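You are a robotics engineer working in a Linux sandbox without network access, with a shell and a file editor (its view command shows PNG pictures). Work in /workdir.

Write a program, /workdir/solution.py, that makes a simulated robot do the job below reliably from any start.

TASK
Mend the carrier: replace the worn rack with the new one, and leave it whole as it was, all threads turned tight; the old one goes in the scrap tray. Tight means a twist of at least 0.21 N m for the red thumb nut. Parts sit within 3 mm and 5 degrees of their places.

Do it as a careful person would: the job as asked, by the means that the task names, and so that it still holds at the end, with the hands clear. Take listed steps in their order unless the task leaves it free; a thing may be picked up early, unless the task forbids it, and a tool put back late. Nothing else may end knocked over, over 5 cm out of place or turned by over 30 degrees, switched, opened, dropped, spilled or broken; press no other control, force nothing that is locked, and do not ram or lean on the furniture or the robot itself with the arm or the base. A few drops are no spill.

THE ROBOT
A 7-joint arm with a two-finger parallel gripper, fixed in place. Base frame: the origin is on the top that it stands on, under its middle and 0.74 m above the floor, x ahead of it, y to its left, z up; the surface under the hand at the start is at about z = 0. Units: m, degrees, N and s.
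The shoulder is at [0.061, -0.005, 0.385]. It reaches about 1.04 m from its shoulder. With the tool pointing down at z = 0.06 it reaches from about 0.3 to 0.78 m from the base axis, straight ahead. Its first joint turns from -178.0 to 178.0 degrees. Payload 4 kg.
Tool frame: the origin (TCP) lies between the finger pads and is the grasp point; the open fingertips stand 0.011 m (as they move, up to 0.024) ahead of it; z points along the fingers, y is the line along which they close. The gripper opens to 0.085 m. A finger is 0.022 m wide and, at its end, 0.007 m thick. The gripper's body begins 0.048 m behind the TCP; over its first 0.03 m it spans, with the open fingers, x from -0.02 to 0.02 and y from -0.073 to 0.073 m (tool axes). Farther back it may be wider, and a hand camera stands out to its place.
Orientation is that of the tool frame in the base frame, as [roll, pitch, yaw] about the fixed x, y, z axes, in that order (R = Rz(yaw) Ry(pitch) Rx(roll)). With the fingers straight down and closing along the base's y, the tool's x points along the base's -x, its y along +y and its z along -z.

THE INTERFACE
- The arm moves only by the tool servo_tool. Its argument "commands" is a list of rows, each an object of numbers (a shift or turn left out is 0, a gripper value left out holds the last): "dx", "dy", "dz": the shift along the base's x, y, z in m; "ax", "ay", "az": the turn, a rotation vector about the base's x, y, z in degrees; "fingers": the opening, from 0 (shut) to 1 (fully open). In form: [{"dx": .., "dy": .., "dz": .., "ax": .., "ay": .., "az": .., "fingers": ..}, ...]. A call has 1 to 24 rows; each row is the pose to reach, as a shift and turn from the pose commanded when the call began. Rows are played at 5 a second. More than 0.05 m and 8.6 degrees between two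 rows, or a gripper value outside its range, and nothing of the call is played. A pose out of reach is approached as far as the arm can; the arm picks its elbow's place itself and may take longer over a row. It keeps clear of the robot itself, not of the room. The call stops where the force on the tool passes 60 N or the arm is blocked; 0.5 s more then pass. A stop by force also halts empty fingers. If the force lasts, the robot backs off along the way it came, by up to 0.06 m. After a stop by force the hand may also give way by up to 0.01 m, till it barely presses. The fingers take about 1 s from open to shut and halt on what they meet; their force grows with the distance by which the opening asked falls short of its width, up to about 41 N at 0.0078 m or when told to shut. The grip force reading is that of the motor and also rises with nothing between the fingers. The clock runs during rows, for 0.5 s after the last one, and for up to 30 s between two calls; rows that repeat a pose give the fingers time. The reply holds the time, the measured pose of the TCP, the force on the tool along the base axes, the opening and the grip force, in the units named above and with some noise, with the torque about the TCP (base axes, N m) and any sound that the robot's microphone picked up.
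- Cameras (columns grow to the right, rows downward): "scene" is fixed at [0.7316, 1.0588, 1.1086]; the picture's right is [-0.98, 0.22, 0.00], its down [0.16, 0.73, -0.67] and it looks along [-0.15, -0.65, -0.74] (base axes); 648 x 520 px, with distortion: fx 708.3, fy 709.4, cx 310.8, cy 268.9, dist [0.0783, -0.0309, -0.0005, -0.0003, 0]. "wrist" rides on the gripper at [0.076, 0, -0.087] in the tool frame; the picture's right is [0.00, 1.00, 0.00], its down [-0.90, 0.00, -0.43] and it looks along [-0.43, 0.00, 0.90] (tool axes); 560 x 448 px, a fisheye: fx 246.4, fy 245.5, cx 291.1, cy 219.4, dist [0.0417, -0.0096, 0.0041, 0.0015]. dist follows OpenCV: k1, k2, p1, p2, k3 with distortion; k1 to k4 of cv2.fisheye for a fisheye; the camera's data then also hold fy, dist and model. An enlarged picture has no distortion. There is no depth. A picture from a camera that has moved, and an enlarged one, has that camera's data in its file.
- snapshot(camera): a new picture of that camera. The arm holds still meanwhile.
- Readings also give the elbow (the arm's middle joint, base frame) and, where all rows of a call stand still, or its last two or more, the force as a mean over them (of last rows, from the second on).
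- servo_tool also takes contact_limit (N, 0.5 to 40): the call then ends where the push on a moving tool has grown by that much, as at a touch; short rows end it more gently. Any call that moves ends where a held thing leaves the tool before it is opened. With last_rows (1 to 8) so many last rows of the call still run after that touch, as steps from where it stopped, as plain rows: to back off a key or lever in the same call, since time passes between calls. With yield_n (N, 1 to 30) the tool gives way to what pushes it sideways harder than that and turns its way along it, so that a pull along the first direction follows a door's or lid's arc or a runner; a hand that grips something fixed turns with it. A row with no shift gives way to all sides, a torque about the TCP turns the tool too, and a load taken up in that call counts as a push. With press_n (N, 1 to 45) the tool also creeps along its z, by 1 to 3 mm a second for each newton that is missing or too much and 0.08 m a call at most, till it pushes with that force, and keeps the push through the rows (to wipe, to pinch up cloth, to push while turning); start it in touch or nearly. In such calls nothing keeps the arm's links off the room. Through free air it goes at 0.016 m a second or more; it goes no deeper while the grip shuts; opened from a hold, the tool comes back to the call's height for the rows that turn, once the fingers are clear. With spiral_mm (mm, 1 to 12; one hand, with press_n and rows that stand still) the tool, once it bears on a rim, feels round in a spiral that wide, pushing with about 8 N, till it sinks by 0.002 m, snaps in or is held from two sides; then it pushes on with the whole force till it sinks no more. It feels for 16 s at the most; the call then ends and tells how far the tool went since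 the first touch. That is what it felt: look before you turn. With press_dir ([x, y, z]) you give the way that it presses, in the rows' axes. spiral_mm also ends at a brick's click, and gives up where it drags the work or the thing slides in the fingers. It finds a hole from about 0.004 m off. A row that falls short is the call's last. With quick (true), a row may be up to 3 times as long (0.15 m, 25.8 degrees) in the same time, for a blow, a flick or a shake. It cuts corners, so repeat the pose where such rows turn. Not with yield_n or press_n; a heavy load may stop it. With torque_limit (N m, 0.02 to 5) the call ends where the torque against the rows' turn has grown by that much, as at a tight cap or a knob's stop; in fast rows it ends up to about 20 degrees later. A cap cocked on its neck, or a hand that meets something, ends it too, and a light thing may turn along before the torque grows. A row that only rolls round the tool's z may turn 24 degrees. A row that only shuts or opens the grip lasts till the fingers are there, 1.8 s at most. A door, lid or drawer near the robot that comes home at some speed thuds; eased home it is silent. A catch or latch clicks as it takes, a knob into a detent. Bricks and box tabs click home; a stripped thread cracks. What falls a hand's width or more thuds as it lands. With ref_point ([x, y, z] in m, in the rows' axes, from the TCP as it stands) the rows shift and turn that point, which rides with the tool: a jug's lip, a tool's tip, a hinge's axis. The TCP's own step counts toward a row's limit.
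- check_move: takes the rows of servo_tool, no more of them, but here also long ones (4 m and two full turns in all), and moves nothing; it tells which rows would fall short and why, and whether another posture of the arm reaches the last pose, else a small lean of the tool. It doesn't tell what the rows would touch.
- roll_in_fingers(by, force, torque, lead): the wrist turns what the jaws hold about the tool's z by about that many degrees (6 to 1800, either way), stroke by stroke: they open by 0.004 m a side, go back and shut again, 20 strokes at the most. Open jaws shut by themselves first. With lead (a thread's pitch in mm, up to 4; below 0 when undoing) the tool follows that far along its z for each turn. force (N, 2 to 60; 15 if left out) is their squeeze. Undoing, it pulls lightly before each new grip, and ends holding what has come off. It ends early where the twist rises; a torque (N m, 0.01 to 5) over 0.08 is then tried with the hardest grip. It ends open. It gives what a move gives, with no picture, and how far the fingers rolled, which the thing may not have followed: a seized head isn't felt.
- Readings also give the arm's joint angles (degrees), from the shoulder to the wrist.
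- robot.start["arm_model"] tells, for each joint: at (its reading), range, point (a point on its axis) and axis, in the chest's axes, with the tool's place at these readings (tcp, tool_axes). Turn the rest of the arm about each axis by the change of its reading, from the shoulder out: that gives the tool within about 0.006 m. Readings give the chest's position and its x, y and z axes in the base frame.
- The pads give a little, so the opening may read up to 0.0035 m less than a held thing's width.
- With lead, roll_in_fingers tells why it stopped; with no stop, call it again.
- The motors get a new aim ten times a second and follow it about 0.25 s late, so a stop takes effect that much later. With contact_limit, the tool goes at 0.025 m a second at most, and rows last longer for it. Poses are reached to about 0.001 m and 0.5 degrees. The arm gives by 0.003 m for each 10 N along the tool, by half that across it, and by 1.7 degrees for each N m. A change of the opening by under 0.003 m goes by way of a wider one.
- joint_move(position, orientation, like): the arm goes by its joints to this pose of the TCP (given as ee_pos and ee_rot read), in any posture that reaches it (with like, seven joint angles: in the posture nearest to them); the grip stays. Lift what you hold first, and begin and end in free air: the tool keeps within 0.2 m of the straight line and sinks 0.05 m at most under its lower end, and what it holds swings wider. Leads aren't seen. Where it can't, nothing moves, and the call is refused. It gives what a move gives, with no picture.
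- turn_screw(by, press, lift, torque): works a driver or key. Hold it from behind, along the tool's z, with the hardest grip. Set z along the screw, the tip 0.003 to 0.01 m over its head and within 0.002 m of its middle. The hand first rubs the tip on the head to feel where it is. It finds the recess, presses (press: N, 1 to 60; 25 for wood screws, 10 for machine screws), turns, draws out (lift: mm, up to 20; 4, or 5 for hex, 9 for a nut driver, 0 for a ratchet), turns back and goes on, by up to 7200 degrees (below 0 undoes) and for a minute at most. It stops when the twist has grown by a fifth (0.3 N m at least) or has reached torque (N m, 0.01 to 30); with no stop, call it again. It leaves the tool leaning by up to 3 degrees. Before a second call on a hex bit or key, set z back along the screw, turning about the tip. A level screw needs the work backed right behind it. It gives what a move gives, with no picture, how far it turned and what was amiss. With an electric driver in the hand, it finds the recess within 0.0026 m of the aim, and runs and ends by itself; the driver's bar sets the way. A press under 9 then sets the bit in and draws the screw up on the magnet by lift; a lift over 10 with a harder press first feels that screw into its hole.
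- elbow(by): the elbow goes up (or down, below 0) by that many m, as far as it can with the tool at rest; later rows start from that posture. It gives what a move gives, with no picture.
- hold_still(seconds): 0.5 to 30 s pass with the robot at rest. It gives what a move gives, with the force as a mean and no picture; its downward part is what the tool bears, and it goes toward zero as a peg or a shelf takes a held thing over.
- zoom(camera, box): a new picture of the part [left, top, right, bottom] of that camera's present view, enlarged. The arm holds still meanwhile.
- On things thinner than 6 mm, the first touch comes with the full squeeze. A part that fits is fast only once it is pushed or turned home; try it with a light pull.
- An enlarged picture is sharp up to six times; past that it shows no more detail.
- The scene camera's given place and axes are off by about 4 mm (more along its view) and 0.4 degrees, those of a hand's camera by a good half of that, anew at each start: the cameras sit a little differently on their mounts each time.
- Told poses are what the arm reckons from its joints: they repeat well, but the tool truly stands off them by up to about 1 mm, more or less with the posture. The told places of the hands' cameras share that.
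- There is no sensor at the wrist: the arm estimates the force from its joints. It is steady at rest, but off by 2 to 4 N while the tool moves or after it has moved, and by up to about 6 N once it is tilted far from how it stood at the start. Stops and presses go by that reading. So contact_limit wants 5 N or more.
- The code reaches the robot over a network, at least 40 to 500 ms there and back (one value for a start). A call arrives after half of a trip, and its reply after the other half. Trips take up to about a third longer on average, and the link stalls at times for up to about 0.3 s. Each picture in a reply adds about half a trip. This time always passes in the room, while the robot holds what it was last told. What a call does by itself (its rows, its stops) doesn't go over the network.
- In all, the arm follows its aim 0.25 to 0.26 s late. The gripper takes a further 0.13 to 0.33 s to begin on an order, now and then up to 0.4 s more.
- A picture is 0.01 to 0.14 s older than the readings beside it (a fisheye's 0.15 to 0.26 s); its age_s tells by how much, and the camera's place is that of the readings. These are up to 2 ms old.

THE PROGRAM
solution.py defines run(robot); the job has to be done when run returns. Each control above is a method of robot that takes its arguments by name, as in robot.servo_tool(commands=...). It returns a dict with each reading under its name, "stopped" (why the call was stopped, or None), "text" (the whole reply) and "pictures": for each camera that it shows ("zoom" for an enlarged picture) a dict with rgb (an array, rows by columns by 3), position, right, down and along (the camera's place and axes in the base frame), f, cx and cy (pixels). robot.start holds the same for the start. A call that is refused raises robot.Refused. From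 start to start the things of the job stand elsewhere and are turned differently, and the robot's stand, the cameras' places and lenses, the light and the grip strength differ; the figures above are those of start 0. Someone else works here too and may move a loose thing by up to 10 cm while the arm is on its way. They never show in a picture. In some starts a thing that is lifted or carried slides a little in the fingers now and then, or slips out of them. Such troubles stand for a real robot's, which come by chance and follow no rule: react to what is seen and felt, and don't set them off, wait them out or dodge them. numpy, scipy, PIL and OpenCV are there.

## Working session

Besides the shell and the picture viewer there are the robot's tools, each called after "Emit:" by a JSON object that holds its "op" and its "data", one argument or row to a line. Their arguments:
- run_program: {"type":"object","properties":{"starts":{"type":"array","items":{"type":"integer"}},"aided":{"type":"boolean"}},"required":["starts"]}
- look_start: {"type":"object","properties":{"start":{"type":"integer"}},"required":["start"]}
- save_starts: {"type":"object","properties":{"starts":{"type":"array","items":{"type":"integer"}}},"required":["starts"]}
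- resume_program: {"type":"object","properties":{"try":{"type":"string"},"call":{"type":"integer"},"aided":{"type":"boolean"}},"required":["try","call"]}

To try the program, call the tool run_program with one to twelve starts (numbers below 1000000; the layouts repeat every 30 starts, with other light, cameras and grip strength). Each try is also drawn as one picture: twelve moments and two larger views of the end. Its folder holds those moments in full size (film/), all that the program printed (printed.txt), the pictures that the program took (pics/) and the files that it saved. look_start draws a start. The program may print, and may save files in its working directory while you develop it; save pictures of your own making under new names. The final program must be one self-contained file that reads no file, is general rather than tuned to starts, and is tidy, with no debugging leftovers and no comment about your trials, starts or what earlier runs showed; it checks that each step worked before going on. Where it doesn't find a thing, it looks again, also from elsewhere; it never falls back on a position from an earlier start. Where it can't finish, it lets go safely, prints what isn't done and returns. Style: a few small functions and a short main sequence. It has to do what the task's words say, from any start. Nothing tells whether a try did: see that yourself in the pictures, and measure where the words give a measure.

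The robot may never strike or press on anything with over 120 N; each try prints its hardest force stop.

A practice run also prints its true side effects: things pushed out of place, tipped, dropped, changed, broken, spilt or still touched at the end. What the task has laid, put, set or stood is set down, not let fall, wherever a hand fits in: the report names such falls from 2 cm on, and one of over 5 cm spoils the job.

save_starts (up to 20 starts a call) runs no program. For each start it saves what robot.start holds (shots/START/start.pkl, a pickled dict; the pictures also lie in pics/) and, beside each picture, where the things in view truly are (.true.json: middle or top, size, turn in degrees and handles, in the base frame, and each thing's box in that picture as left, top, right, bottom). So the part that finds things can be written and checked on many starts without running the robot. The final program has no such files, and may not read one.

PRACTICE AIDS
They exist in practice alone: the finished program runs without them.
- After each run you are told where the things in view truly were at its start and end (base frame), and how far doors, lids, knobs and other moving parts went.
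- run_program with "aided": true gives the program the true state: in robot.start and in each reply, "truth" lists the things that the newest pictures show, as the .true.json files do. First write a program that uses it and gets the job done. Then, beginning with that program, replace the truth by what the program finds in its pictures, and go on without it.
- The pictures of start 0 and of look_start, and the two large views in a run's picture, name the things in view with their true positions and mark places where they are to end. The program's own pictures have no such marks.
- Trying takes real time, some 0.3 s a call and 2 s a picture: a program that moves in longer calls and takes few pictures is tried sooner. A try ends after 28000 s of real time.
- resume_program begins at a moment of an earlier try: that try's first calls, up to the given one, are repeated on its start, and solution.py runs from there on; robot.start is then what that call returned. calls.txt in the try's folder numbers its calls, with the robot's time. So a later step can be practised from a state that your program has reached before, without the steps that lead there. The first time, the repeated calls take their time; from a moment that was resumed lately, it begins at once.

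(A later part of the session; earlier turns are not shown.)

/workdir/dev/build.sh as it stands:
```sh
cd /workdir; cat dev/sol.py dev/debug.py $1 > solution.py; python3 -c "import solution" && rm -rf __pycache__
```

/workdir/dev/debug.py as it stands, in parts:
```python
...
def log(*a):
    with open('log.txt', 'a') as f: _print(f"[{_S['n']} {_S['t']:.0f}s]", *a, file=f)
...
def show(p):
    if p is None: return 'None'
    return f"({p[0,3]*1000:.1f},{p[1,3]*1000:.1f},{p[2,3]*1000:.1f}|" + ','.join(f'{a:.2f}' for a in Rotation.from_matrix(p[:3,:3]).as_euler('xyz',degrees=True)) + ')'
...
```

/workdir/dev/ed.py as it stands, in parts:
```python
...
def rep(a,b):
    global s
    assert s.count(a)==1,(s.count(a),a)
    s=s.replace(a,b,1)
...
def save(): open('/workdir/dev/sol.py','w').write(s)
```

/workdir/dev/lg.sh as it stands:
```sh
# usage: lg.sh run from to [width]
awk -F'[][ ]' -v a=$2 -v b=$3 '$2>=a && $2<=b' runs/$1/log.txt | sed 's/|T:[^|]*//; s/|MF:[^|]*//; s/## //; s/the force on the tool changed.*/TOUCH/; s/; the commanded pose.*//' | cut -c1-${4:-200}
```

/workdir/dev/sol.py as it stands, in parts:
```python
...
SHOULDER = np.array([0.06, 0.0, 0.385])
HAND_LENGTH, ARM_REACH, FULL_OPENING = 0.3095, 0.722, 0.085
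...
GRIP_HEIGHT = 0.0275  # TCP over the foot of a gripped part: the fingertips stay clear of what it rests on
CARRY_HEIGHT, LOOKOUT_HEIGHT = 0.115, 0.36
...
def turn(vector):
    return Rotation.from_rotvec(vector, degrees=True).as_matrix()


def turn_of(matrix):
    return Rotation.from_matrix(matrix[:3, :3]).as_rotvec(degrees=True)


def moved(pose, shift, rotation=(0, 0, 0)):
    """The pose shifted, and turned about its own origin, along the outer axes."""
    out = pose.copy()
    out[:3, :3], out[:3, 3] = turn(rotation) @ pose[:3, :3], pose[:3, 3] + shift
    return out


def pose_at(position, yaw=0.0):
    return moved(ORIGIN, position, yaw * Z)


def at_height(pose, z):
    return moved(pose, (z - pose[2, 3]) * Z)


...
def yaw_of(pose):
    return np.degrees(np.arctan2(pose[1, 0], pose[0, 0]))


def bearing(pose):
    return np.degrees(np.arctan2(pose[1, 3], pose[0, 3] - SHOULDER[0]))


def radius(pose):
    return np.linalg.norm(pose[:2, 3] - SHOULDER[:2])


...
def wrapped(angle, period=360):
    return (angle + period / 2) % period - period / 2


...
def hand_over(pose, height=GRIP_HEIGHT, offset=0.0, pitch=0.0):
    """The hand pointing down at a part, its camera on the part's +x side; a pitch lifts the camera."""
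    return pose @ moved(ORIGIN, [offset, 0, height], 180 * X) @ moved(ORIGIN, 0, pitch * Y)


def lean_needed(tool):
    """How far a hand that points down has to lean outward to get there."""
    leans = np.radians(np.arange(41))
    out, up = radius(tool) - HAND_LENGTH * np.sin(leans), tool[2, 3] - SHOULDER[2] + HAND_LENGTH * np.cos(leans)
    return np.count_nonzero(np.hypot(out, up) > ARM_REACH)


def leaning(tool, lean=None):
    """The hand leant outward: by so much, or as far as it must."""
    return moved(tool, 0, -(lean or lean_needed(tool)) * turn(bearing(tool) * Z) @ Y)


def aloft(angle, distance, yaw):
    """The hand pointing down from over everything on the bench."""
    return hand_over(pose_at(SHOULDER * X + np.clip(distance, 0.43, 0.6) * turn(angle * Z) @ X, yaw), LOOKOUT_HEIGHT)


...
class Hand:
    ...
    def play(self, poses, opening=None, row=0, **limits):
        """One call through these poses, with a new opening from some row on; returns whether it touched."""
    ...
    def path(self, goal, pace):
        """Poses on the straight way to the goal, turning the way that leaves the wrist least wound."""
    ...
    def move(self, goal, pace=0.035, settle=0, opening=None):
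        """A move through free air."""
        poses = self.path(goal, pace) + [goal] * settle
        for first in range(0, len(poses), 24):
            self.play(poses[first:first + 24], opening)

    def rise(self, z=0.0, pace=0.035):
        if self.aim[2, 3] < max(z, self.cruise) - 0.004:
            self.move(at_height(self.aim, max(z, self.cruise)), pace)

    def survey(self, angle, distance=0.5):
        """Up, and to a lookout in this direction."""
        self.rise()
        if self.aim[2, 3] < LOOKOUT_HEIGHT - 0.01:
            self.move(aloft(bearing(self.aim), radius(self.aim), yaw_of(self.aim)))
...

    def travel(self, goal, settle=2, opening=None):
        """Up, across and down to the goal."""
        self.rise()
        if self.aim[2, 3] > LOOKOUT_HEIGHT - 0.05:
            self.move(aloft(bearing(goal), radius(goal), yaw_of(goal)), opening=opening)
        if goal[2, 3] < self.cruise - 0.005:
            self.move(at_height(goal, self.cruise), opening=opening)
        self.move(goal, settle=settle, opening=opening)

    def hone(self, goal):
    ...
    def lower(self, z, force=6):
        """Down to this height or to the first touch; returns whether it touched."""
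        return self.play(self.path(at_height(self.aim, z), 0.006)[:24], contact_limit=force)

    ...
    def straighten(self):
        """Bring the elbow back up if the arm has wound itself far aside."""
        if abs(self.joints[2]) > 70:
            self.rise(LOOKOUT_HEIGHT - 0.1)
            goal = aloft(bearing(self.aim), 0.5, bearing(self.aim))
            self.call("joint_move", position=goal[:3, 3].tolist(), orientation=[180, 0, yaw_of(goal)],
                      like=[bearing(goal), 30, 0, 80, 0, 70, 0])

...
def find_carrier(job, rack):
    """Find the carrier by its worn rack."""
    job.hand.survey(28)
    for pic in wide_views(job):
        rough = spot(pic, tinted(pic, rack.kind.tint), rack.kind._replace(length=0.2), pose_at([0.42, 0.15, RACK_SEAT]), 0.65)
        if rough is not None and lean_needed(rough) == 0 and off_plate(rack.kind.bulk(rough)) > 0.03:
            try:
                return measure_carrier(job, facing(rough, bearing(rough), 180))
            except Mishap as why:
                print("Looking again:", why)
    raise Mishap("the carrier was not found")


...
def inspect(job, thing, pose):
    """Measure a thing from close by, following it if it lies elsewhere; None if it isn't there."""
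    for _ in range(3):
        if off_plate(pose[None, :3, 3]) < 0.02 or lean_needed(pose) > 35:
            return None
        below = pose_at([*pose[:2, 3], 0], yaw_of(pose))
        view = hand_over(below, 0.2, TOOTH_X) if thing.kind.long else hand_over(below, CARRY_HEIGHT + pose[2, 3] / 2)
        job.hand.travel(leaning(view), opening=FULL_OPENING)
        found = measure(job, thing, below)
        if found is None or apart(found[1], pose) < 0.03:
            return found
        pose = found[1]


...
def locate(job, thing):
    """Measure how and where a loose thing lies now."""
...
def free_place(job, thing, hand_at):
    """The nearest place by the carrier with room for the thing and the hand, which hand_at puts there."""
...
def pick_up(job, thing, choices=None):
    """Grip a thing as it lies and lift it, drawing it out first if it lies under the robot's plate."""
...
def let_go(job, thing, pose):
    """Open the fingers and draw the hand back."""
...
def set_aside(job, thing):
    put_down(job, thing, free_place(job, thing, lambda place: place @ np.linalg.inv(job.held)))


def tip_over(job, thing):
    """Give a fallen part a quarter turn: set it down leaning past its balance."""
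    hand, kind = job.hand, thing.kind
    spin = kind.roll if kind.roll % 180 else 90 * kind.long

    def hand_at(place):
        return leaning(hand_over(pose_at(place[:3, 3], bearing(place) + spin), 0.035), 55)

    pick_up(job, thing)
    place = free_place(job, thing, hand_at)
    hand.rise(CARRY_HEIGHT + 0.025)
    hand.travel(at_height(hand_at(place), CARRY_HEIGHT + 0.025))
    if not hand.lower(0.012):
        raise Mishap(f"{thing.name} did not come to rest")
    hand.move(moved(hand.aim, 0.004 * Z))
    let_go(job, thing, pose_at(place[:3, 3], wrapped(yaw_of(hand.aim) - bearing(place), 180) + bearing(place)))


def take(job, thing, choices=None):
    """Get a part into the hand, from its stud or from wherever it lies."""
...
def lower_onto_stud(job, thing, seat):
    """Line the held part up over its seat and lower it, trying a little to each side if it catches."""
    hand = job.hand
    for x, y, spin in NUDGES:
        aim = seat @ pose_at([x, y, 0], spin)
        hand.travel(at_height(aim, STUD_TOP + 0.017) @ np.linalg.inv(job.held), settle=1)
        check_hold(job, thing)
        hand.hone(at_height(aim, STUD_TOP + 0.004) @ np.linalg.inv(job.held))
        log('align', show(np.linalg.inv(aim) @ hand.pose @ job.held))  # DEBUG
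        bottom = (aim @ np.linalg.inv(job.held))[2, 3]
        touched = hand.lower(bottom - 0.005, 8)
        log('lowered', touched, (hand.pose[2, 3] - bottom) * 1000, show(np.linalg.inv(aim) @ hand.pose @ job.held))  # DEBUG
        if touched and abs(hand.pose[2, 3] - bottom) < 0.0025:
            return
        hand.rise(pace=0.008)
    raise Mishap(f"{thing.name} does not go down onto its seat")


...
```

```bash
cd /workdir && sh dev/lg.sh 012_start4 34 84 330 | grep -v "spot"; grep -n "commanded" runs/012_start4/log.txt | cut -c1-600 | head
```

```text
[34 61s] servo 3 pos:[0.6522,0.3581,0.1149]|rot:[-179.8,0.1,-22.7]|F:[-0.9,0.5,1.0]|op:0.0564|ff:0.1|q:[37.8,70.5,23.7,40.4,-23.6,72.1,-44.6]
[35 63s] servo 3 pos:[0.6527,0.3584,0.0859]|rot:[-179.8,0.0,-22.7]|F:[-0.7,-0.2,0.7]|op:0.0564|ff:0.0|q:[37.8,72.8,23.2,40.6,-23.9,69.6,-44.5]
[36 65s] servo 8 pos:[0.6525,0.358,0.0414]|rot:[-179.8,0.1,-22.7]|F:[0.1,0.3,1.6]|op:0.0564|ff:0.1|q:[38.1,76.7,24.6,40.5,-26.5,66.3,-43.6]
[37 66s] servo 1 pos:[0.6523,0.3579,0.0409]|rot:[-179.8,0.0,-22.7]|F:[0.4,0.5,1.3]|op:0.0564|ff:0.0|q:[38.1,76.7,24.6,40.6,-26.5,66.2,-43.6]
[38 68s] servo 1 pos:[0.6524,0.3579,0.0411]|rot:[-179.8,0.0,-22.7]|F:[0.4,0.3,1.1]|op:0.034|ff:41.1|q:[38.1,76.7,24.6,40.6,-26.5,66.2,-43.6]
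[39 70s] servo 4 pos:[0.653,0.3579,0.1284]|rot:[-179.8,-0.1,-22.7]|F:[-1.0,-0.4,-3.4]|op:0.034|ff:41.3|q:[38.2,69.7,25.0,39.9,-24.5,73.6,-44.5]
[40 71s] servo 1 pos:[0.6524,0.3572,0.1389]|rot:[-179.8,-0.1,-22.8]|F:[-1.3,-0.5,-3.2]|op:0.034|ff:40.6|q:[38.1,68.9,25.0,39.7,-24.2,74.6,-44.6]
[41 77s] servo 24 pos:[0.534,0.433,0.1396]|rot:[131.3,-0.2,116.4]|F:[0.7,-1.1,-1.2]|op:0.034|ff:41.3|q:[83.4,63.4,50.1,112.3,23.5,-28.5,19.3]
[42 79s] servo 5 pos:[0.5189,0.442,0.1399]|rot:[124.9,0.1,133.8]|F:[0.1,-1.1,-3.2]|op:0.034|ff:40.4|q:[79.8,69.1,53.4,119.3,23.0,-57.6,30.8]
[43 84s] servo 22 pos:[0.5197,0.4419,0.037]|rot:[124.8,0.1,133.8]|F:[-1.4,0.1,0.5]|op:0.034|ff:40.7|q:[78.3,83.8,47.6,113.3,10.4,-61.8,32.6]|stopped in row 20:TOUCH
[44 85s] servo 1 pos:[0.5193,0.4416,0.0404]|rot:[125.0,0.0,133.7]|F:[-1.0,0.4,-1.3]|op:0.034|ff:40.3|q:[78.3,83.2,47.7,113.6,11.0,-61.7,32.5]
[45 87s] servo 1 pos:[0.5194,0.4417,0.0406]|rot:[124.9,0.1,133.7]|F:[0.0,-0.1,1.0]|op:0.0464|ff:0.0|q:[78.3,83.2,47.7,113.6,10.9,-61.7,32.6]
[46 89s] servo 9 pos:[0.4899,0.4133,0.0698]|rot:[124.9,0.1,133.7]|F:[0.7,0.1,-1.2]|op:0.0464|ff:0.0|q:[79.7,79.8,48.4,123.0,11.8,-67.6,34.3]
[47 90s] servo 2 pos:[0.4897,0.4135,0.1144]|rot:[125.0,0.1,133.7]|F:[1.9,0.1,-1.7]|op:0.0464|ff:0.0|q:[80.4,73.1,51.5,125.8,17.5,-65.5,33.9]
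[48 90s] TRUTH [([0.569, 0.442, 0.018], 134.0, 0)]
[49 97s] servo 24 pos:[0.5322,0.4169,0.1835]|rot:[169.0,0.1,-9.9]|F:[-2.0,0.8,1.0]|op:0.0852|ff:0.0|q:[56.5,65.8,39.1,44.2,-27.5,85.6,-40.8]
[50 99s] servo 8 pos:[0.5425,0.418,0.1997]|rot:[179.9,0.0,-46.0]|F:[-1.3,0.8,0.3]|op:0.0852|ff:0.2|q:[57.8,59.9,44.1,57.1,-38.4,75.7,-66.7]
[51 99s] fit12 white 0 (570.8,442.3,0.4|0.00,0.00,-45.58) q=0.77 n=303 ERR [1.8 0.3 0.4] yaw 0.4 tilt 0
[52 102s] servo 4 pos:[0.5936,0.4178,0.1993]|rot:[-180.0,0.0,-45.5]|F:[-0.1,0.3,1.3]|op:0.0852|ff:0.1|q:[50.6,65.2,42.8,42.6,-38.6,81.8,-68.3]
[53 102s] fit13 white 0 (570.9,442.2,3.2|0.00,0.00,-45.59) q=0.84 n=292 ERR [1.9 0.2 3.2] yaw 0.4 tilt 0
[53 102s] located the new rack 0 (570.9,442.2,0.0|0.00,0.00,-45.59)
[54 104s] servo 3 pos:[0.5948,0.4184,0.1158]|rot:[-179.9,0.1,-45.4]|F:[-0.6,-0.8,0.4]|op:0.0564|ff:0.1|q:[51.2,70.9,42.0,46.5,-41.4,73.5,-66.1]
[55 105s] servo 3 pos:[0.5938,0.4179,0.0854]|rot:[-180.0,0.0,-45.4]|F:[-0.3,0.0,0.6]|op:0.0564|ff:0.1|q:[51.1,73.1,41.1,47.1,-41.8,70.6,-65.8]
[56 108s] servo 8 pos:[0.594,0.4181,0.0405]|rot:[-180.0,0.0,-45.4]|F:[-2.4,1.3,0.2]|op:0.0564|ff:0.0|q:[50.6,76.9,39.7,46.7,-42.5,67.1,-65.7]
[57 109s] servo 1 pos:[0.594,0.4182,0.0408]|rot:[-179.9,0.0,-45.4]|F:[-2.2,1.5,-0.5]|op:0.0564|ff:0.1|q:[50.6,76.8,39.7,46.8,-42.5,67.0,-65.7]
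[58 111s] servo 1 pos:[0.5938,0.4182,0.0408]|rot:[-180.0,0.0,-45.4]|F:[-2.7,1.7,-0.2]|op:0.034|ff:40.3|q:[50.6,76.8,39.7,46.7,-42.5,67.1,-65.7]
[59 112s] servo 4 pos:[0.594,0.4182,0.1276]|rot:[-180.0,-0.1,-45.4]|F:[-0.4,-1.1,-2.2]|op:0.034|ff:41.1|q:[51.3,70.0,42.4,46.2,-41.0,74.6,-66.5]
[60 114s] servo 1 pos:[0.5939,0.4184,0.1396]|rot:[-180.0,-0.1,-45.4]|F:[-0.7,1.7,-0.7]|op:0.034|ff:40.9|q:[51.3,69.1,42.4,45.8,-40.5,75.7,-66.8]
[61 118s] servo 19 pos:[0.5999,0.3665,0.1453]|rot:[-176.7,-55.1,30.2]|F:[-3.6,8.4,1.6]|op:0.038|ff:41.4|q:[39.8,54.3,8.1,115.5,4.4,-44.9,-11.3]
[62 120s] servo 22 pos:[0.6001,0.3709,0.142]|rot:[-175.4,-55.2,28.9]|F:[-1.8,0.5,-2.3]|op:0.0368|ff:40.7|q:[39.6,54.9,7.5,115.0,3.9,-45.2,-11.5]|stopped in row 3:TOUCH
[63 121s] servo 1 pos:[0.6025,0.3711,0.1478]|rot:[-175.7,-55.8,29.3]|F:[-0.2,2.3,-2.7]|op:0.034|ff:40.1|q:[39.4,54.4,7.6,115.0,4.4,-45.3,-11.4]
[64 122s] servo 1 pos:[0.6026,0.3685,0.1451]|rot:[-176.6,-55.0,30.0]|F:[0.1,0.0,-0.3]|op:0.0464|ff:0.1|q:[39.7,54.3,7.9,114.9,4.2,-44.2,-11.2]
[65 125s] servo 9 pos:[0.5685,0.345,0.1735]|rot:[-176.6,-55.0,30.0]|F:[1.4,-0.1,-1.6]|op:0.0464|ff:0.1|q:[39.8,48.9,8.0,123.3,4.2,-47.2,-10.4]
[66 125s] TRUTH [([0.646, 0.372, 0.023], -149.0, 2)]
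[66 125s] STEP right the new rack 0
[67 129s] servo 9 pos:[0.6304,0.3874,0.1985]|rot:[-179.2,-0.1,32.2]|F:[-1.6,-1.1,-0.4]|op:0.0852|ff:0.1|q:[31.5,64.9,-8.2,35.9,6.8,79.4,-4.1]
[68 129s] fit14 white 0 (662.4,383.1,0.3|0.00,0.00,30.58) q=0.47 n=303 ERR [16.4 11.1 -4.7] yaw -0.4 tilt 2
[68 129s] fit15 white 90 (694.3,400.8,-3.0|0.00,0.00,30.60) q=0.49 n=238 ERR [48.3 28.8 -9. ] yaw -0.4 tilt 2
[68 129s] fit16 white -90 (667.3,384.8,-17.4|0.00,0.00,30.84) q=0.34 n=275 ERR [ 21.3  12.8 -23.4] yaw -0.2 tilt 2
[68 129s] fit17 white 180 (677.7,392.4,0.4|0.00,0.00,30.63) q=0.60 n=231 ERR [31.7 20.4 -4.6] yaw -0.4 tilt 2
[68 129s] fit18 white 0 (645.7,373.4,6.7|0.31,0.90,30.62) q=0.88 n=303 ERR [0.  1.4 1.7] yaw -0.4 tilt 2
[69 133s] servo 4 pos:[0.6728,0.4004,0.199]|rot:[-179.1,-4.2,28.0]|F:[-1.7,0.1,-1.6]|op:0.0852|ff:0.0|q:[31.6,70.2,-7.1,23.8,6.3,81.9,-6.4]
[70 133s] fit19 white 0 (646.6,373.4,8.3|0.00,0.00,30.67) q=0.88 n=292 ERR [0.6 1.4 3.3] yaw -0.3 tilt 2
[70 133s] located the new rack 0 (646.6,373.4,0.0|0.00,0.00,30.67)
[71 136s] servo 4 pos:[0.617,0.367,0.114]|rot:[-179.5,-0.3,28.0]|F:[-1.1,-0.1,0.7]|op:0.0564|ff:0.0|q:[30.4,65.7,-7.1,50.4,6.7,63.9,-8.3]
[72 137s] servo 4 pos:[0.6167,0.3669,0.0715]|rot:[-179.4,-0.2,28.0]|F:[-2.1,0.3,-0.1]|op:0.0564|ff:0.1|q:[30.5,69.2,-6.8,50.8,6.8,60.1,-8.3]
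[73 140s] servo 8 pos:[0.6156,0.3669,0.0263]|rot:[-179.4,-0.2,28.0]|F:[-2.5,0.0,1.3]|op:0.0564|ff:0.0|q:[30.7,73.2,-6.5,50.3,6.8,56.6,-8.3]
[74 141s] servo 1 pos:[0.6159,0.367,0.0267]|rot:[-179.4,-0.2,28.0]|F:[-2.7,0.3,1.1]|op:0.0564|ff:0.0|q:[30.7,73.2,-6.5,50.3,6.8,56.5,-8.3]
[75 142s] servo 1 pos:[0.6161,0.3666,0.0268]|rot:[-179.5,-0.2,28.0]|F:[-3.2,-0.2,1.4]|op:0.034|ff:40.6|q:[30.7,73.1,-6.5,50.3,6.9,56.5,-8.3]
[76 144s] servo 4 pos:[0.6158,0.3669,0.1135]|rot:[-179.5,0.0,28.0]|F:[-1.0,0.0,-2.6]|op:0.034|ff:41.1|q:[30.6,65.7,-6.9,50.3,6.4,64.2,-8.2]
[77 146s] servo 4 pos:[0.6235,0.3045,0.1146]|rot:[-179.4,-0.2,42.2]|F:[-0.2,0.8,-2.7]|op:0.034|ff:41.3|q:[23.7,62.2,-10.3,58.9,9.8,59.6,8.7]
[78 146s] fit20 white 0 (645.0,324.6,91.3|0.30,1.79,41.72) q=0.60 n=200 ERR [ 0.5  0.9 -0.7] yaw -0.3 tilt 2
[78 146s] held the new rack (29.3,-0.2,23.4|-0.30,-1.99,0.50) 0.6
[79 148s] servo 2 pos:[0.624,0.3051,0.0662]|rot:[-179.1,-2.1,42.2]|F:[-1.3,-1.2,-1.4]|op:0.034|ff:40.8|q:[23.2,65.3,-10.2,62.0,10.0,51.5,8.8]
[80 151s] servo 9 pos:[0.6247,0.3038,0.0241]|rot:[-179.0,-2.2,42.2]|F:[-1.3,0.6,-2.2]|op:0.034|ff:40.5|q:[23.2,69.3,-9.8,61.5,10.2,48.0,8.9]|stopped in row 9:TOUCH
[80 151s] put down 1.7677160898557538
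[81 152s] servo 1 pos:[0.6237,0.3043,0.0244]|rot:[-179.0,-2.2,42.2]|F:[-1.3,0.3,0.3]|op:0.0464|ff:0.0|q:[23.3,69.3,-9.7,61.7,10.2,47.9,8.8]
[82 154s] servo 3 pos:[0.6238,0.3035,0.115]|rot:[-179.0,-2.2,42.2]|F:[0.2,-0.6,0.3]|op:0.0464|ff:0.1|q:[22.8,60.9,-10.6,62.1,9.4,55.8,9.1]
[83 154s] TRUTH [([0.646, 0.324, 0.018], -138.0, 0)]
[83 154s] STEP take_off the far nut 0
[84 156s] servo 7 pos:[0.4845,0.2919,0.1307]|rot:[-179.2,-0.5,42.3]|F:[-0.1,0.1,0.6]|op:0.0524|ff:0.1|q:[27.8,47.0,-9.9,91.8,9.6,41.5,0.6]
203:[160 374s] ## servo 5 pos:[0.4904,0.2998,0.1247]|rot:[179.3,23.6,41.9]|F:[-0.2,-0.6,1.6]|T:[-0.06,-0.11,-0.07]|op:0.0|ff:28.6|q:[29.2,65.4,-18.2,56.6,17.9,84.0,-4.2]|stopped in row 5:the held thing left the tool; the commanded pose is now the measured one
204:[160 374s] PRINT Amiss: stopped in row 5: the held thing left the tool; the commanded pose is now the measured one
212:[167 385s] ## servo 1 pos:[0.4919,0.2862,0.0959]|rot:[179.9,23.8,45.1]|F:[-1.3,-0.6,0.4]|T:[-0.27,-0.3,0.12]|op:0.0276|ff:40.7|q:[28.5,67.1,-17.4,58.9,18.8,80.3,-1.1]|stops so far:1|stopped in row 1:the arm was blocked; the commanded pose is now the measured one
213:[167 385s] PRINT Amiss: stopped in row 1: the arm was blocked; the commanded pose is now the measured one
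221:[174 397s] ## servo 7 pos:[0.4864,0.2806,0.0701]|rot:[-179.8,0.3,44.9]|F:[-2.0,0.9,-3.0]|T:[-0.27,-0.44,-0.12]|op:0.0416|ff:40.4|q:[17.4,56.6,-26.6,92.2,35.3,40.1,-16.5]|stops so far:2,the hardest at 60 N|stopped in row 7:the force on the tool passed its limit at 60 N (the readings are from after the stop); the commanded pose is now the measured one
222:[174 397s] PRINT Amiss: stopped in row 7: the force on the tool passed its limit at 60 N (the readings are from after the stop); the commanded pose is now the measured one
224:[175 399s] ## servo 2 pos:[0.4853,0.2794,0.0734]|rot:[-179.4,0.7,44.7]|F:[-1.2,1.1,-3.2]|T:[-0.24,-0.12,-0.03]|op:0.0416|ff:40.0|q:[17.0,56.4,-26.8,91.9,34.3,41.0,-15.5]|stops so far:3,the hardest at 60 N|stopped in row 2:the force on the tool passed its limit at 60 N (the readings are from after the stop); the commanded pose is now the measured one
225:[175 399s] PRINT Amiss: stopped in row 2: the force on the tool passed its limit at 60 N (the readings are from after the stop); the commanded pose is now the measured one
227:[176 400s] ## servo 2 pos:[0.489,0.2784,0.1141]|rot:[-180.0,0.6,44.8]|F:[-2.6,-0.9,0.2]|T:[-0.05,-0.23,-0.04]|op:0.0088|ff:1.3|q:[16.1,52.3,-28.6,91.3,32.3,45.4,-13.9]|stops so far:3,the hardest at 60 N|stopped in row 2:the held thing left the tool; the commanded pose is now the measured one
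228:[176 400s] PRINT Amiss: stopped in row 2: the held thing left the tool; the commanded pose is now the measured one
```

```bash
cd /workdir && grep -n "^\[6[1-5] " runs/012_start4/log.txt | cut -c1-500; cat runs/0*/log.txt | grep -o "stopped in row [0-9]*:.*" | sed 's/row [0-9]*//; s/[0-9.]\+/N/g' | sort | uniq -c | sort -rn | cut -c1-400 | head -20
```

```text
78:[61 118s] ## servo 19 pos:[0.5999,0.3665,0.1453]|rot:[-176.7,-55.1,30.2]|F:[-3.6,8.4,1.6]|MF:[-4.02,8.59,1.43]|T:[0.94,0.97,-1.26]|op:0.038|ff:41.4|q:[39.8,54.3,8.1,115.5,4.4,-44.9,-11.3]
79:[62 120s] ## servo 22 pos:[0.6001,0.3709,0.142]|rot:[-175.4,-55.2,28.9]|F:[-1.8,0.5,-2.3]|T:[0.3,0.41,-0.42]|op:0.0368|ff:40.7|q:[39.6,54.9,7.5,115.0,3.9,-45.2,-11.5]|stopped in row 3:the force on the tool changed by as much as was asked
80:[63 121s] ## servo 1 pos:[0.6025,0.3711,0.1478]|rot:[-175.7,-55.8,29.3]|F:[-0.2,2.3,-2.7]|T:[0.33,0.09,-0.55]|op:0.034|ff:40.1|q:[39.4,54.4,7.6,115.0,4.4,-45.3,-11.4]
81:[64 122s] ## servo 1 pos:[0.6026,0.3685,0.1451]|rot:[-176.6,-55.0,30.0]|F:[0.1,0.0,-0.3]|MF:[0.6,1.12,-1.18]|T:[-0.18,0.23,-0.4]|op:0.0464|ff:0.1|q:[39.7,54.3,7.9,114.9,4.2,-44.2,-11.2]
82:[65 125s] ## servo 9 pos:[0.5685,0.345,0.1735]|rot:[-176.6,-55.0,30.0]|F:[1.4,-0.1,-1.6]|T:[-0.14,0.29,-0.14]|op:0.0464|ff:0.1|q:[39.8,48.9,8.0,123.3,4.2,-47.2,-10.4]
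    194 stopped in :the force on the tool changed by as much as was asked
      7 stopped in :the held thing left the tool; the commanded pose is now the measured one
      7 stopped in : the held thing left the tool; the commanded pose is now the measured one
      2 stopped in :the force on the tool passed its limit at N N (the readings are from after the stop); the commanded pose is now the measured one
      2 stopped in : the force on the tool passed its limit at N N (the readings are from after the stop); the commanded pose is now the measured one
      1 stopped in :the arm was blocked; the commanded pose is now the measured one
      1 stopped in : the arm was blocked; the commanded pose is now the measured one
```

```bash
cd /workdir && grep -n "PRINT\|TRUTH\|located\|STEP" runs/012_start8/log.txt | cut -c1-220; grep -n "PRINT\|TRUTH\|located\|STEP" runs/012_start14/log.txt | cut -c1-220
```

```text
2:[1 8s] STEP find_carrier the worn rack 0
21:[17 31s] STEP locate the scrap tray 0
32:[25 44s] located the scrap tray 0 (723.1,373.5,0.0|0.00,0.00,-0.01)
33:[25 44s] STEP bring_near the new rack 0
113:[32 77s] located the new rack 0 (117.4,360.2,0.0|0.00,0.00,164.45)
114:[32 77s] STEP tips_rack the new rack 0
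118:[34 79s] located the new rack 0 (117.0,360.1,0.0|0.00,0.00,164.45)
132:[48 104s] TRUTH [([0.669, 0.086, 0.018], 102.0, 0)]
140:[53 114s] located the new rack 0 (671.2,84.9,0.0|0.00,0.00,-77.68)
154:[67 140s] TRUTH [([0.653, 0.052, 0.018], -174.0, 0)]
155:[67 140s] STEP right the new rack 0
159:[69 144s] located the new rack 0 (653.4,53.1,0.0|0.00,0.00,5.98)
174:[82 161s] TRUTH [([0.649, 0.054, 0.018], 180.0, 0)]
175:[82 161s] STEP take_off the far nut 0
214:[118 272s] STEP tips_nut the far nut 0
218:[121 274s] located the far nut 0 (648.1,234.0,0.0|0.00,0.00,-0.00)
220:[122 276s] PRINT Amiss: a pose was out of reach
221:[122 276s] STEP right the far nut 0
225:[125 278s] located the far nut 0 (648.3,234.3,0.0|0.00,0.00,0.02)
240:[138 296s] TRUTH [([0.308, 0.245, 0.066], 0.0, 0), ([0.65, 0.235, 0.008], -112.0, 0)]
241:[138 296s] STEP take_off the far block 0
256:[150 313s] STEP tips_block the far block 0
274:[160 315s] located the far block 0 (469.8,355.0,0.0|0.00,0.00,-0.24)
288:[174 345s] TRUTH [([0.308, 0.245, 0.046], 0.0, 0), ([0.481, 0.363, 0.021], 42.0, 90)]
289:[174 345s] STEP right the far block 0
307:[184 348s] located the far block 90 (481.0,362.8,0.0|0.00,0.00,-48.32)
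340:[209 390s] located the far block 0 (474.2,360.4,0.0|0.00,0.00,42.63)
355:[222 413s] TRUTH [([0.308, 0.245, 0.046], 0.0, 0), ([0.47, 0.355, 0.012], -180.0, 0)]
357:[223 414s] PRINT The carrier is mended.
1:[0 0s] STEP find_carrier the worn rack 0
21:[17 36s] STEP locate the scrap tray 0
32:[25 50s] located the scrap tray 0 (422.8,-100.8,0.0|0.00,0.00,45.02)
33:[25 50s] STEP bring_near the new rack 0
43:[32 65s] located the new rack 0 (807.1,278.4,0.0|0.00,0.00,-65.49)
58:[44 91s] STEP tips_rack the new rack 0
62:[46 93s] located the new rack 0 (732.5,228.9,0.0|0.00,0.00,44.63)
76:[60 125s] TRUTH [([0.583, 0.49, 0.018], 129.0, 0)]
85:[66 142s] located the new rack 0 (583.0,489.8,0.0|0.00,0.00,129.38)
99:[80 173s] TRUTH [([0.526, 0.479, 0.018], 47.0, 0)]
100:[80 173s] STEP right the new rack 0
104:[82 178s] located the new rack 0 (526.0,479.0,0.0|0.00,0.00,47.45)
119:[95 201s] TRUTH [([0.505, 0.456, 0.018], 45.0, 0)]
120:[95 201s] STEP take_off the far nut 0
128:[102 221s] PRINT Amiss: a pose was out of reach
130:[103 223s] PRINT Amiss: stopped in row 4: the held thing left the tool; the commanded pose is now the measured one
132:[104 224s] PRINT Amiss: a pose was out of reach
134:[105 225s] PRINT Amiss: a pose was out of reach
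136:[106 226s] PRINT Amiss: a pose was out of reach
138:[107 228s] PRINT Amiss: a pose was out of reach
139:[107 228s] PRINT The carrier is mended.
```

```bash
cd /workdir && cat dev/ed.py && cat > /tmp/e1.py <<'EOF'
exec(open('/workdir/dev/ed.py').read())
rep('''    """How far a hand that points down has to lean outward to get there."""
    leans = np.radians(np.arange(41))
    out, up = radius(tool) - HAND_LENGTH * np.sin(leans), tool[2, 3] - SHOULDER[2] + HAND_LENGTH * np.cos(leans)
    return np.count_nonzero(np.hypot(out, up) > ARM_REACH)
''','''    """How much further the hand has to lean outward to get there."""
    fingers = turn(-np.outer(np.arange(41), turn(bearing(tool) * Z) @ Y)) @ tool[:3, 2]
    return np.count_nonzero(np.linalg.norm(tool[:3, 3] - HAND_LENGTH * fingers - SHOULDER, axis=1) > ARM_REACH)
''')
rep('lean_needed(rough) == 0 and','lean_needed(hand_over(rough)) == 0 and')
rep('lean_needed(pose) > 35:','lean_needed(hand_over(pose)) > 35:')
rep('''        """A move through free air."""
        poses = self.path(goal, pace) + [goal] * settle
        for first in range(0, len(poses), 24):
            self.play(poses[first:first + 24], opening)
''','''        poses = self.path(goal, pace) + [goal] * settle
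        for first in range(0, len(poses), 24):
            self.play(poses[first:first + 24], opening)

    def arrive(self, goal, opening=None):
        """A move through free air that makes up for any way the arm has given at earlier touches."""
        self.move(goal, settle=2, opening=opening)
        log('arrive', show(np.linalg.inv(goal) @ self.pose))  # DEBUG
        if np.linalg.norm((self.pose - goal)[:3, 3]) > 0.0018 or np.linalg.norm(turn_of(goal.T @ self.pose)) > 0.8:
            self.aim = self.pose
            self.move(goal, settle=2)
''')
rep('''    def travel(self, goal, settle=2, opening=None):''','''    def travel(self, goal, opening=None):''')
rep('''        self.move(goal, settle=settle, opening=opening)
''','''        self.arrive(goal, opening)
''')
rep('''@ np.linalg.inv(job.held), settle=1)''','''@ np.linalg.inv(job.held))''')
rep('''        """Bring the elbow back up if the arm has wound itself far aside."""
        if abs(self.joints[2]) > 70:
''','''        """Unwind the arm if its elbow has swung far aside or its wrist has turned over."""
        if abs(self.joints[2]) > 70 or abs(self.joints[4]) > 90:
''')
rep('''    let_go(job, thing, pose_at(place[:3, 3], wrapped(yaw_of(hand.aim) - bearing(place), 180) + bearing(place)))
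''','''    let_go(job, thing, pose_at(place[:3, 3], bearing(place) + spin))
    hand.rise(LOOKOUT_HEIGHT - 0.1)
    hand.move(aloft(bearing(place), radius(place), bearing(place)))
    hand.straighten()
''')
save()
EOF
python3 /tmp/e1.py
cat > dev/x2.py <<'EOF'

# ---- test: tip parts over on purpose, then right them
_names = {'red': 'red thumb nut', 'green': 'green end block', 'white': 'rack'}
def _truth(job, thing):
    r = job.robot.snapshot(camera="wrist")
    log('TRUTH', [(t['centre'], t.get('yaw'), t.get('tilt')) for t in r.get('truth', []) if t['name'] == _names[thing.kind.tint]])
def _lay(job, thing, spin, lean, pitch, z):
    hand = job.hand
    locate(job, thing)
    def hand_at(place): return leaning(hand_over(pose_at(place[:3, 3], bearing(place) + spin), z), lean)
    k = thing.kind
    h = max(GRIP_HEIGHT, k.height + 0.005)
    pick_up(job, thing, [hand_over(pose_at(0, s), h, pitch=pitch) for s in ((0, 180) if k.period == 180 else (0, 90, -90))])
    place = free_place(job, thing, hand_at)
    hand.rise(CARRY_HEIGHT + 0.04)
    hand.travel(at_height(hand_at(place), CARRY_HEIGHT + 0.04))
    hand.lower(0.012)
    hand.move(moved(hand.aim, 0.004 * Z))
    let_go(job, thing, pose_at(place[:3, 3], bearing(place) + spin))
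    hand.rise(0.26)
    hand.move(aloft(bearing(place), radius(place), bearing(place)))
    hand.straighten()
    _truth(job, thing)
def right(job, thing):
    take(job, thing); set_aside(job, thing); _truth(job, thing)
def lay_rack(job, rack): _lay(job, rack, 90, 78, 0, 0.06)
def lay_rack2(job, rack): _lay(job, rack, -90, 78, 0, 0.06)
def lay_nut(job, nut): _lay(job, nut, 0, 65, -25, 0.035)
def flip_nut(job, nut): _lay(job, nut, 0, 85, -35, 0.045)
def persist(job, step, thing, _p=persist):
    _p(job, step, thing); return True
def plan(job):
    k = int(job.robot.start['ee_pos'][0] * 1e4) % 2
    steps = [(find_carrier, job.worn), (locate, job.tray), (bring_near, job.new)]
    n = job.nuts[1]
    return steps + [((lay_rack, lay_rack2)[k], job.new), (right, job.new), (take_off, n), (lay_nut, n), (right, n), (flip_nut, n), (right, n)]
ATTEMPTS = 2
EOF
sh dev/build.sh dev/x2.py
```

```text
s=open('/workdir/dev/sol.py').read()
def rep(a,b):
    global s
    assert s.count(a)==1,(s.count(a),a)
    s=s.replace(a,b,1)
def cut(a,b,new):
    global s
    assert s.count(a)==1,(s.count(a),a)
    i=s.index(a); j=s.index(b,i+1) if b else len(s)
    s=s[:i]+new+s[j:]
def save(): open('/workdir/dev/sol.py','w').write(s)
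```

Emit:
{"op": "run_program", "data": {
  "starts": [4,8,14,2],
  "aided": true
}}

```text
start 4: the program ran to its end; ended at 893 s after 418 calls; force stops 0; side effects: none; picture: runs/013_start4/film.png
truly, at the start (base frame, m): rack middle [0.621, 0.371, 0.018], turned -23.0 degrees; green end block middle [0.486, 0.281, 0.046], turned -135.0 degrees; green end block middle [0.313, 0.108, 0.046], turned -135.0 degrees; red thumb nut middle [0.486, 0.281, 0.066], turned -135.0 degrees; red thumb nut middle [0.313, 0.108, 0.066], turned -135.0 degrees; worn rack middle [0.4, 0.194, 0.04], turned -135.0 degrees; mend scrap top [0.283, -0.099, 0.004], turned -135.0 degrees; leaflet middle [0.626, -0.058, 0.133], turned -146.0 degrees
truly, at the end (base frame, m): rack middle [0.518, 0.442, 0.018], turned -135.0 degrees; green end block middle [0.486, 0.281, 0.046], turned -135.0 degrees; green end block middle [0.313, 0.108, 0.046], turned -135.0 degrees; red thumb nut middle [0.676, 0.309, 0.012], turned -121.0 degrees; red thumb nut middle [0.313, 0.108, 0.066], turned -135.0 degrees; worn rack middle [0.4, 0.194, 0.04], turned -135.0 degrees; mend scrap top [0.283, -0.099, 0.004], turned -135.0 degrees; scrap tray middle [0.283, -0.099, 0.018], turned -135.0 degrees
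[194 441s] Amiss: the far nut was not found
[239 532s] Amiss: the far nut was not found
[292 633s] Amiss: the far nut was not found
[334 718s] Amiss: a pose was out of reach
[376 804s] Amiss: a pose was out of reach
[418 892s] Amiss: a pose was out of reach
[418 892s] The carrier is mended.

start 8: the program ran to its end; ended at 754 s after 421 calls; force stops 0; side effects: none; picture: runs/013_start8/film.png
truly, at the start (base frame, m): rack middle [0.119, 0.361, 0.018], turned 164.0 degrees; green end block middle [0.308, 0.245, 0.046], turned 0.0 degrees; green end block middle [0.553, 0.245, 0.046], turned 0.0 degrees; red thumb nut middle [0.308, 0.245, 0.066], turned 0.0 degrees; red thumb nut middle [0.553, 0.245, 0.066], turned 0.0 degrees; worn rack middle [0.43, 0.245, 0.04], turned 0.0 degrees; mend scrap top [0.72, 0.37, 0.004], turned 0.0 degrees
truly, at the end (base frame, m): rack middle [0.67, 0.154, 0.018], turned 0.0 degrees; green end block middle [0.308, 0.245, 0.046], turned 0.0 degrees; green end block middle [0.553, 0.245, 0.046], turned 0.0 degrees; red thumb nut middle [0.308, 0.245, 0.066], turned 0.0 degrees; red thumb nut middle [0.687, 0.035, 0.012], turned 77.0 degrees; worn rack middle [0.43, 0.245, 0.04], turned 0.0 degrees; mend scrap top [0.72, 0.37, 0.004], turned 0.0 degrees
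[50 111s] Amiss: a pose was out of reach
[226 474s] Amiss: the far nut was not found
[265 531s] Amiss: the far nut was not found
[304 584s] Amiss: the far nut was not found
[343 640s] Amiss: the far nut was not found
[382 697s] Amiss: the far nut was not found
[421 753s] Amiss: the far nut was not found
[421 753s] The carrier is mended.

start 14: the program ran to its end; ended at 1153 s after 551 calls; force stops 0; side effects: none; picture: runs/013_start14/film.png
truly, at the start (base frame, m): rack middle [0.806, 0.28, 0.018], turned -65.0 degrees; green end block middle [0.628, 0.281, 0.046], turned -135.0 degrees; green end block middle [0.454, 0.108, 0.046], turned -135.0 degrees; red thumb nut middle [0.628, 0.281, 0.066], turned -135.0 degrees; red thumb nut middle [0.454, 0.108, 0.066], turned -135.0 degrees; worn rack middle [0.541, 0.194, 0.04], turned -135.0 degrees; mend scrap top [0.424, -0.099, 0.004], turned -135.0 degrees; scrap tray middle [0.424, -0.099, 0.018], turned -135.0 degrees; leaflet middle [0.753, -0.103, 0.133], turned -133.0 degrees
truly, at the end (base frame, m): rack middle [0.521, 0.442, 0.018], turned -135.0 degrees; green end block middle [0.627, 0.281, 0.046], turned -135.0 degrees; green end block middle [0.454, 0.108, 0.046], turned -135.0 degrees; red thumb nut middle [0.736, 0.22, 0.012], turned 50.0 degrees; red thumb nut middle [0.454, 0.108, 0.066], turned -135.0 degrees; worn rack middle [0.541, 0.194, 0.04], turned -135.0 degrees; mend scrap top [0.424, -0.099, 0.004], turned -135.0 degrees; leaflet middle [0.753, -0.103, 0.133], turned -133.0 degrees; scrap tray middle [0.424, -0.099, 0.018], turned -135.0 degrees
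[236 559s] Amiss: the far nut was not found
[299 675s] Amiss: the far nut was not found
[362 790s] Amiss: the far nut was not found
[425 908s] Amiss: the far nut was not found
[488 1026s] Amiss: the far nut was not found
[551 1148s] Amiss: the far nut was not found
[551 1148s] The carrier is mended.

start 2: the program ran to its end; ended at 366 s after 191 calls; force stops 0; side effects: none; picture: runs/013_start2/film.png
truly, at the start (base frame, m): rack middle [0.64, 0.216, 0.018], turned 37.0 degrees; green end block middle [0.522, 0.316, 0.046], turned -135.0 degrees; green end block middle [0.348, 0.143, 0.046], turned -135.0 degrees; red thumb nut middle [0.522, 0.316, 0.066], turned -135.0 degrees; red thumb nut middle [0.348, 0.143, 0.066], turned -135.0 degrees; worn rack middle [0.435, 0.23, 0.04], turned -135.0 degrees; mend scrap top [0.318, -0.064, 0.004], turned -135.0 degrees
truly, at the end (base frame, m): rack middle [0.498, 0.421, 0.018], turned -135.0 degrees; green end block middle [0.522, 0.316, 0.046], turned -135.0 degrees; green end block middle [0.348, 0.143, 0.046], turned -135.0 degrees; red thumb nut middle [0.674, 0.396, 0.008], turned -66.0 degrees; red thumb nut middle [0.348, 0.143, 0.066], turned -135.0 degrees; worn rack middle [0.435, 0.23, 0.04], turned -135.0 degrees; mend scrap top [0.318, -0.064, 0.004], turned -135.0 degrees; leaflet middle [0.695, 0.001, 0.133], turned -138.0 degrees
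[37 57s] Amiss: the fingers met something on the way to the new rack
[165 342s] Amiss: a pose was out of reach
[170 347s] Amiss: a pose was out of reach
[175 351s] Amiss: a pose was out of reach
[180 355s] Amiss: a pose was out of reach
[185 360s] Amiss: a pose was out of reach
[190 364s] Amiss: a pose was out of reach
[191 366s] The hand could not be cleared: a pose was out of reach
[191 366s] The carrier is mended.
```

```bash
cd /workdir && for s in 4 8 14 2; do echo == $s; grep -n "PRINT\|TRUTH\|located\|STEP" runs/013_start$s/log.txt | cut -d: -f2- | cut -c1-150 | sed -n '6,32p'; done
```

```text
== 4
[31 56s] STEP lay_rack the new rack 0
[33 58s] located the new rack 0 (622.2,370.7,0.0|0.00,0.00,-22.80)
[50 98s] TRUTH [([0.55, 0.469, 0.018], 137.0, 0)]
[50 98s] STEP right the new rack 0
[56 111s] located the new rack 0 (551.5,468.8,0.0|0.00,0.00,-43.31)
[69 134s] TRUTH [([0.518, 0.442, 0.018], -135.0, 0)]
[69 134s] STEP take_off the far nut 0
[105 250s] STEP lay_nut the far nut 0
[108 252s] located the far nut 0 (561.3,343.7,0.0|0.00,0.00,43.21)
[125 290s] TRUTH [([0.608, 0.356, 0.014], 122.0, 90), ([0.313, 0.108, 0.066], -135.0, 0)]
[125 290s] STEP right the far nut 0
[132 295s] located the far nut -90 (608.5,356.2,0.0|0.00,0.00,122.41)
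[194 441s] PRINT Amiss: the far nut was not found
[194 441s] STEP right the far nut 1
[239 532s] PRINT Amiss: the far nut was not found
[239 532s] STEP flip_nut the far nut 0
[292 633s] PRINT Amiss: the far nut was not found
[293 641s] STEP flip_nut the far nut 1
[334 718s] PRINT Amiss: a pose was out of reach
[335 724s] STEP right the far nut 0
[376 804s] PRINT Amiss: a pose was out of reach
[377 810s] STEP right the far nut 1
[418 892s] PRINT Amiss: a pose was out of reach
[418 892s] PRINT The carrier is mended.
== 8
[32 75s] STEP lay_rack2 the new rack 0
[34 76s] located the new rack 0 (117.3,360.0,0.0|0.00,0.00,164.43)
[50 111s] PRINT Amiss: a pose was out of reach
[51 121s] STEP lay_rack2 the new rack 1
[57 132s] located the new rack 0 (705.9,124.0,0.0|0.00,0.00,99.79)
[74 168s] TRUTH [([0.723, 0.12, 0.018], 101.0, 0)]
[74 168s] STEP right the new rack 0
[80 180s] located the new rack 0 (721.7,120.8,0.0|0.00,0.00,100.64)
[93 200s] TRUTH [([0.67, 0.154, 0.018], 0.0, 0)]
[93 200s] STEP take_off the far nut 0
[129 311s] STEP lay_nut the far nut 0
[132 313s] located the far nut 0 (469.4,354.6,0.0|0.00,0.00,-0.14)
[148 344s] TRUTH [([0.308, 0.245, 0.066], 0.0, 0), ([0.67, 0.036, 0.014], -87.0, 90)]
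[148 344s] STEP right the far nut 0
[170 363s] located the far nut -90 (669.9,35.5,0.0|0.00,0.00,92.80)
[226 474s] PRINT Amiss: the far nut was not found
[226 474s] STEP right the far nut 1
[265 531s] PRINT Amiss: the far nut was not found
[265 531s] STEP flip_nut the far nut 0
[304 584s] PRINT Amiss: the far nut was not found
[304 584s] STEP flip_nut the far nut 1
[343 640s] PRINT Amiss: the far nut was not found
[343 640s] STEP right the far nut 0
[382 697s] PRINT Amiss: the far nut was not found
[382 697s] STEP right the far nut 1
[421 753s] PRINT Amiss: the far nut was not found
[421 753s] PRINT The carrier is mended.
== 14
[44 90s] STEP lay_rack2 the new rack 0
[46 92s] located the new rack 0 (732.4,229.0,0.0|0.00,0.00,44.56)
[62 134s] TRUTH [([0.603, 0.464, 0.018], -50.0, 0)]
[62 134s] STEP right the new rack 0
[68 149s] located the new rack 0 (603.0,463.6,0.0|0.00,0.00,130.12)
[81 175s] TRUTH [([0.521, 0.442, 0.018], -135.0, 0)]
[81 175s] STEP take_off the far nut 0
[117 308s] STEP lay_nut the far nut 0
[120 310s] located the far nut 0 (662.2,157.2,0.0|0.00,0.00,45.00)
[137 366s] TRUTH [([0.669, 0.148, 0.014], -78.0, 90), ([0.454, 0.108, 0.066], -135.0, 0)]
[137 366s] STEP right the far nut 0
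[156 372s] located the far nut -90 (669.4,146.8,0.0|0.00,0.00,101.60)
[236 559s] PRINT Amiss: the far nut was not found
[236 559s] STEP right the far nut 1
[299 675s] PRINT Amiss: the far nut was not found
[299 675s] STEP flip_nut the far nut 0
[362 790s] PRINT Amiss: the far nut was not found
[362 790s] STEP flip_nut the far nut 1
[425 908s] PRINT Amiss: the far nut was not found
[425 908s] STEP right the far nut 0
[488 1026s] PRINT Amiss: the far nut was not found
[488 1026s] STEP right the far nut 1
[551 1148s] PRINT Amiss: the far nut was not found
[551 1148s] PRINT The carrier is mended.
== 2
[32 50s] STEP lay_rack the new rack 0
[34 52s] located the new rack 0 (640.5,218.0,0.0|0.00,0.00,37.08)
[37 57s] PRINT Amiss: the fingers met something on the way to the new rack
[38 59s] STEP lay_rack the new rack 1
[42 63s] located the new rack 0 (542.0,209.4,0.0|0.00,0.00,31.10)
[59 97s] TRUTH [([0.531, 0.451, 0.018], 133.0, 0)]
[59 97s] STEP right the new rack 0
[64 105s] located the new rack 0 (530.0,451.4,0.0|0.00,0.00,-46.87)
[77 129s] TRUTH [([0.498, 0.421, 0.018], -135.0, 0)]
[77 129s] STEP take_off the far nut 0
[113 245s] STEP lay_nut the far nut 0
[116 247s] located the far nut 0 (597.4,379.9,0.0|0.00,0.00,47.15)
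[133 290s] TRUTH [([0.619, 0.379, 0.008], 20.0, 180), ([0.348, 0.143, 0.066], -135.0, 0)]
[133 290s] STEP right the far nut 0
[140 295s] located the far nut 180 (619.4,379.5,0.0|0.00,0.00,44.00)
[164 338s] located the far nut 180 (674.5,397.2,0.0|0.00,0.00,42.44)
[165 342s] PRINT Amiss: a pose was out of reach
[165 342s] STEP right the far nut 1
[169 344s] located the far nut 180 (674.6,397.3,0.0|0.00,0.00,42.67)
[170 347s] PRINT Amiss: a pose was out of reach
[170 347s] STEP flip_nut the far nut 0
[174 348s] located the far nut 180 (674.3,397.4,0.0|0.00,0.00,47.05)
[175 351s] PRINT Amiss: a pose was out of reach
[175 351s] STEP flip_nut the far nut 1
[179 353s] located the far nut 180 (674.6,397.1,0.0|0.00,0.00,43.16)
[180 355s] PRINT Amiss: a pose was out of reach
[180 355s] STEP right the far nut 0
```

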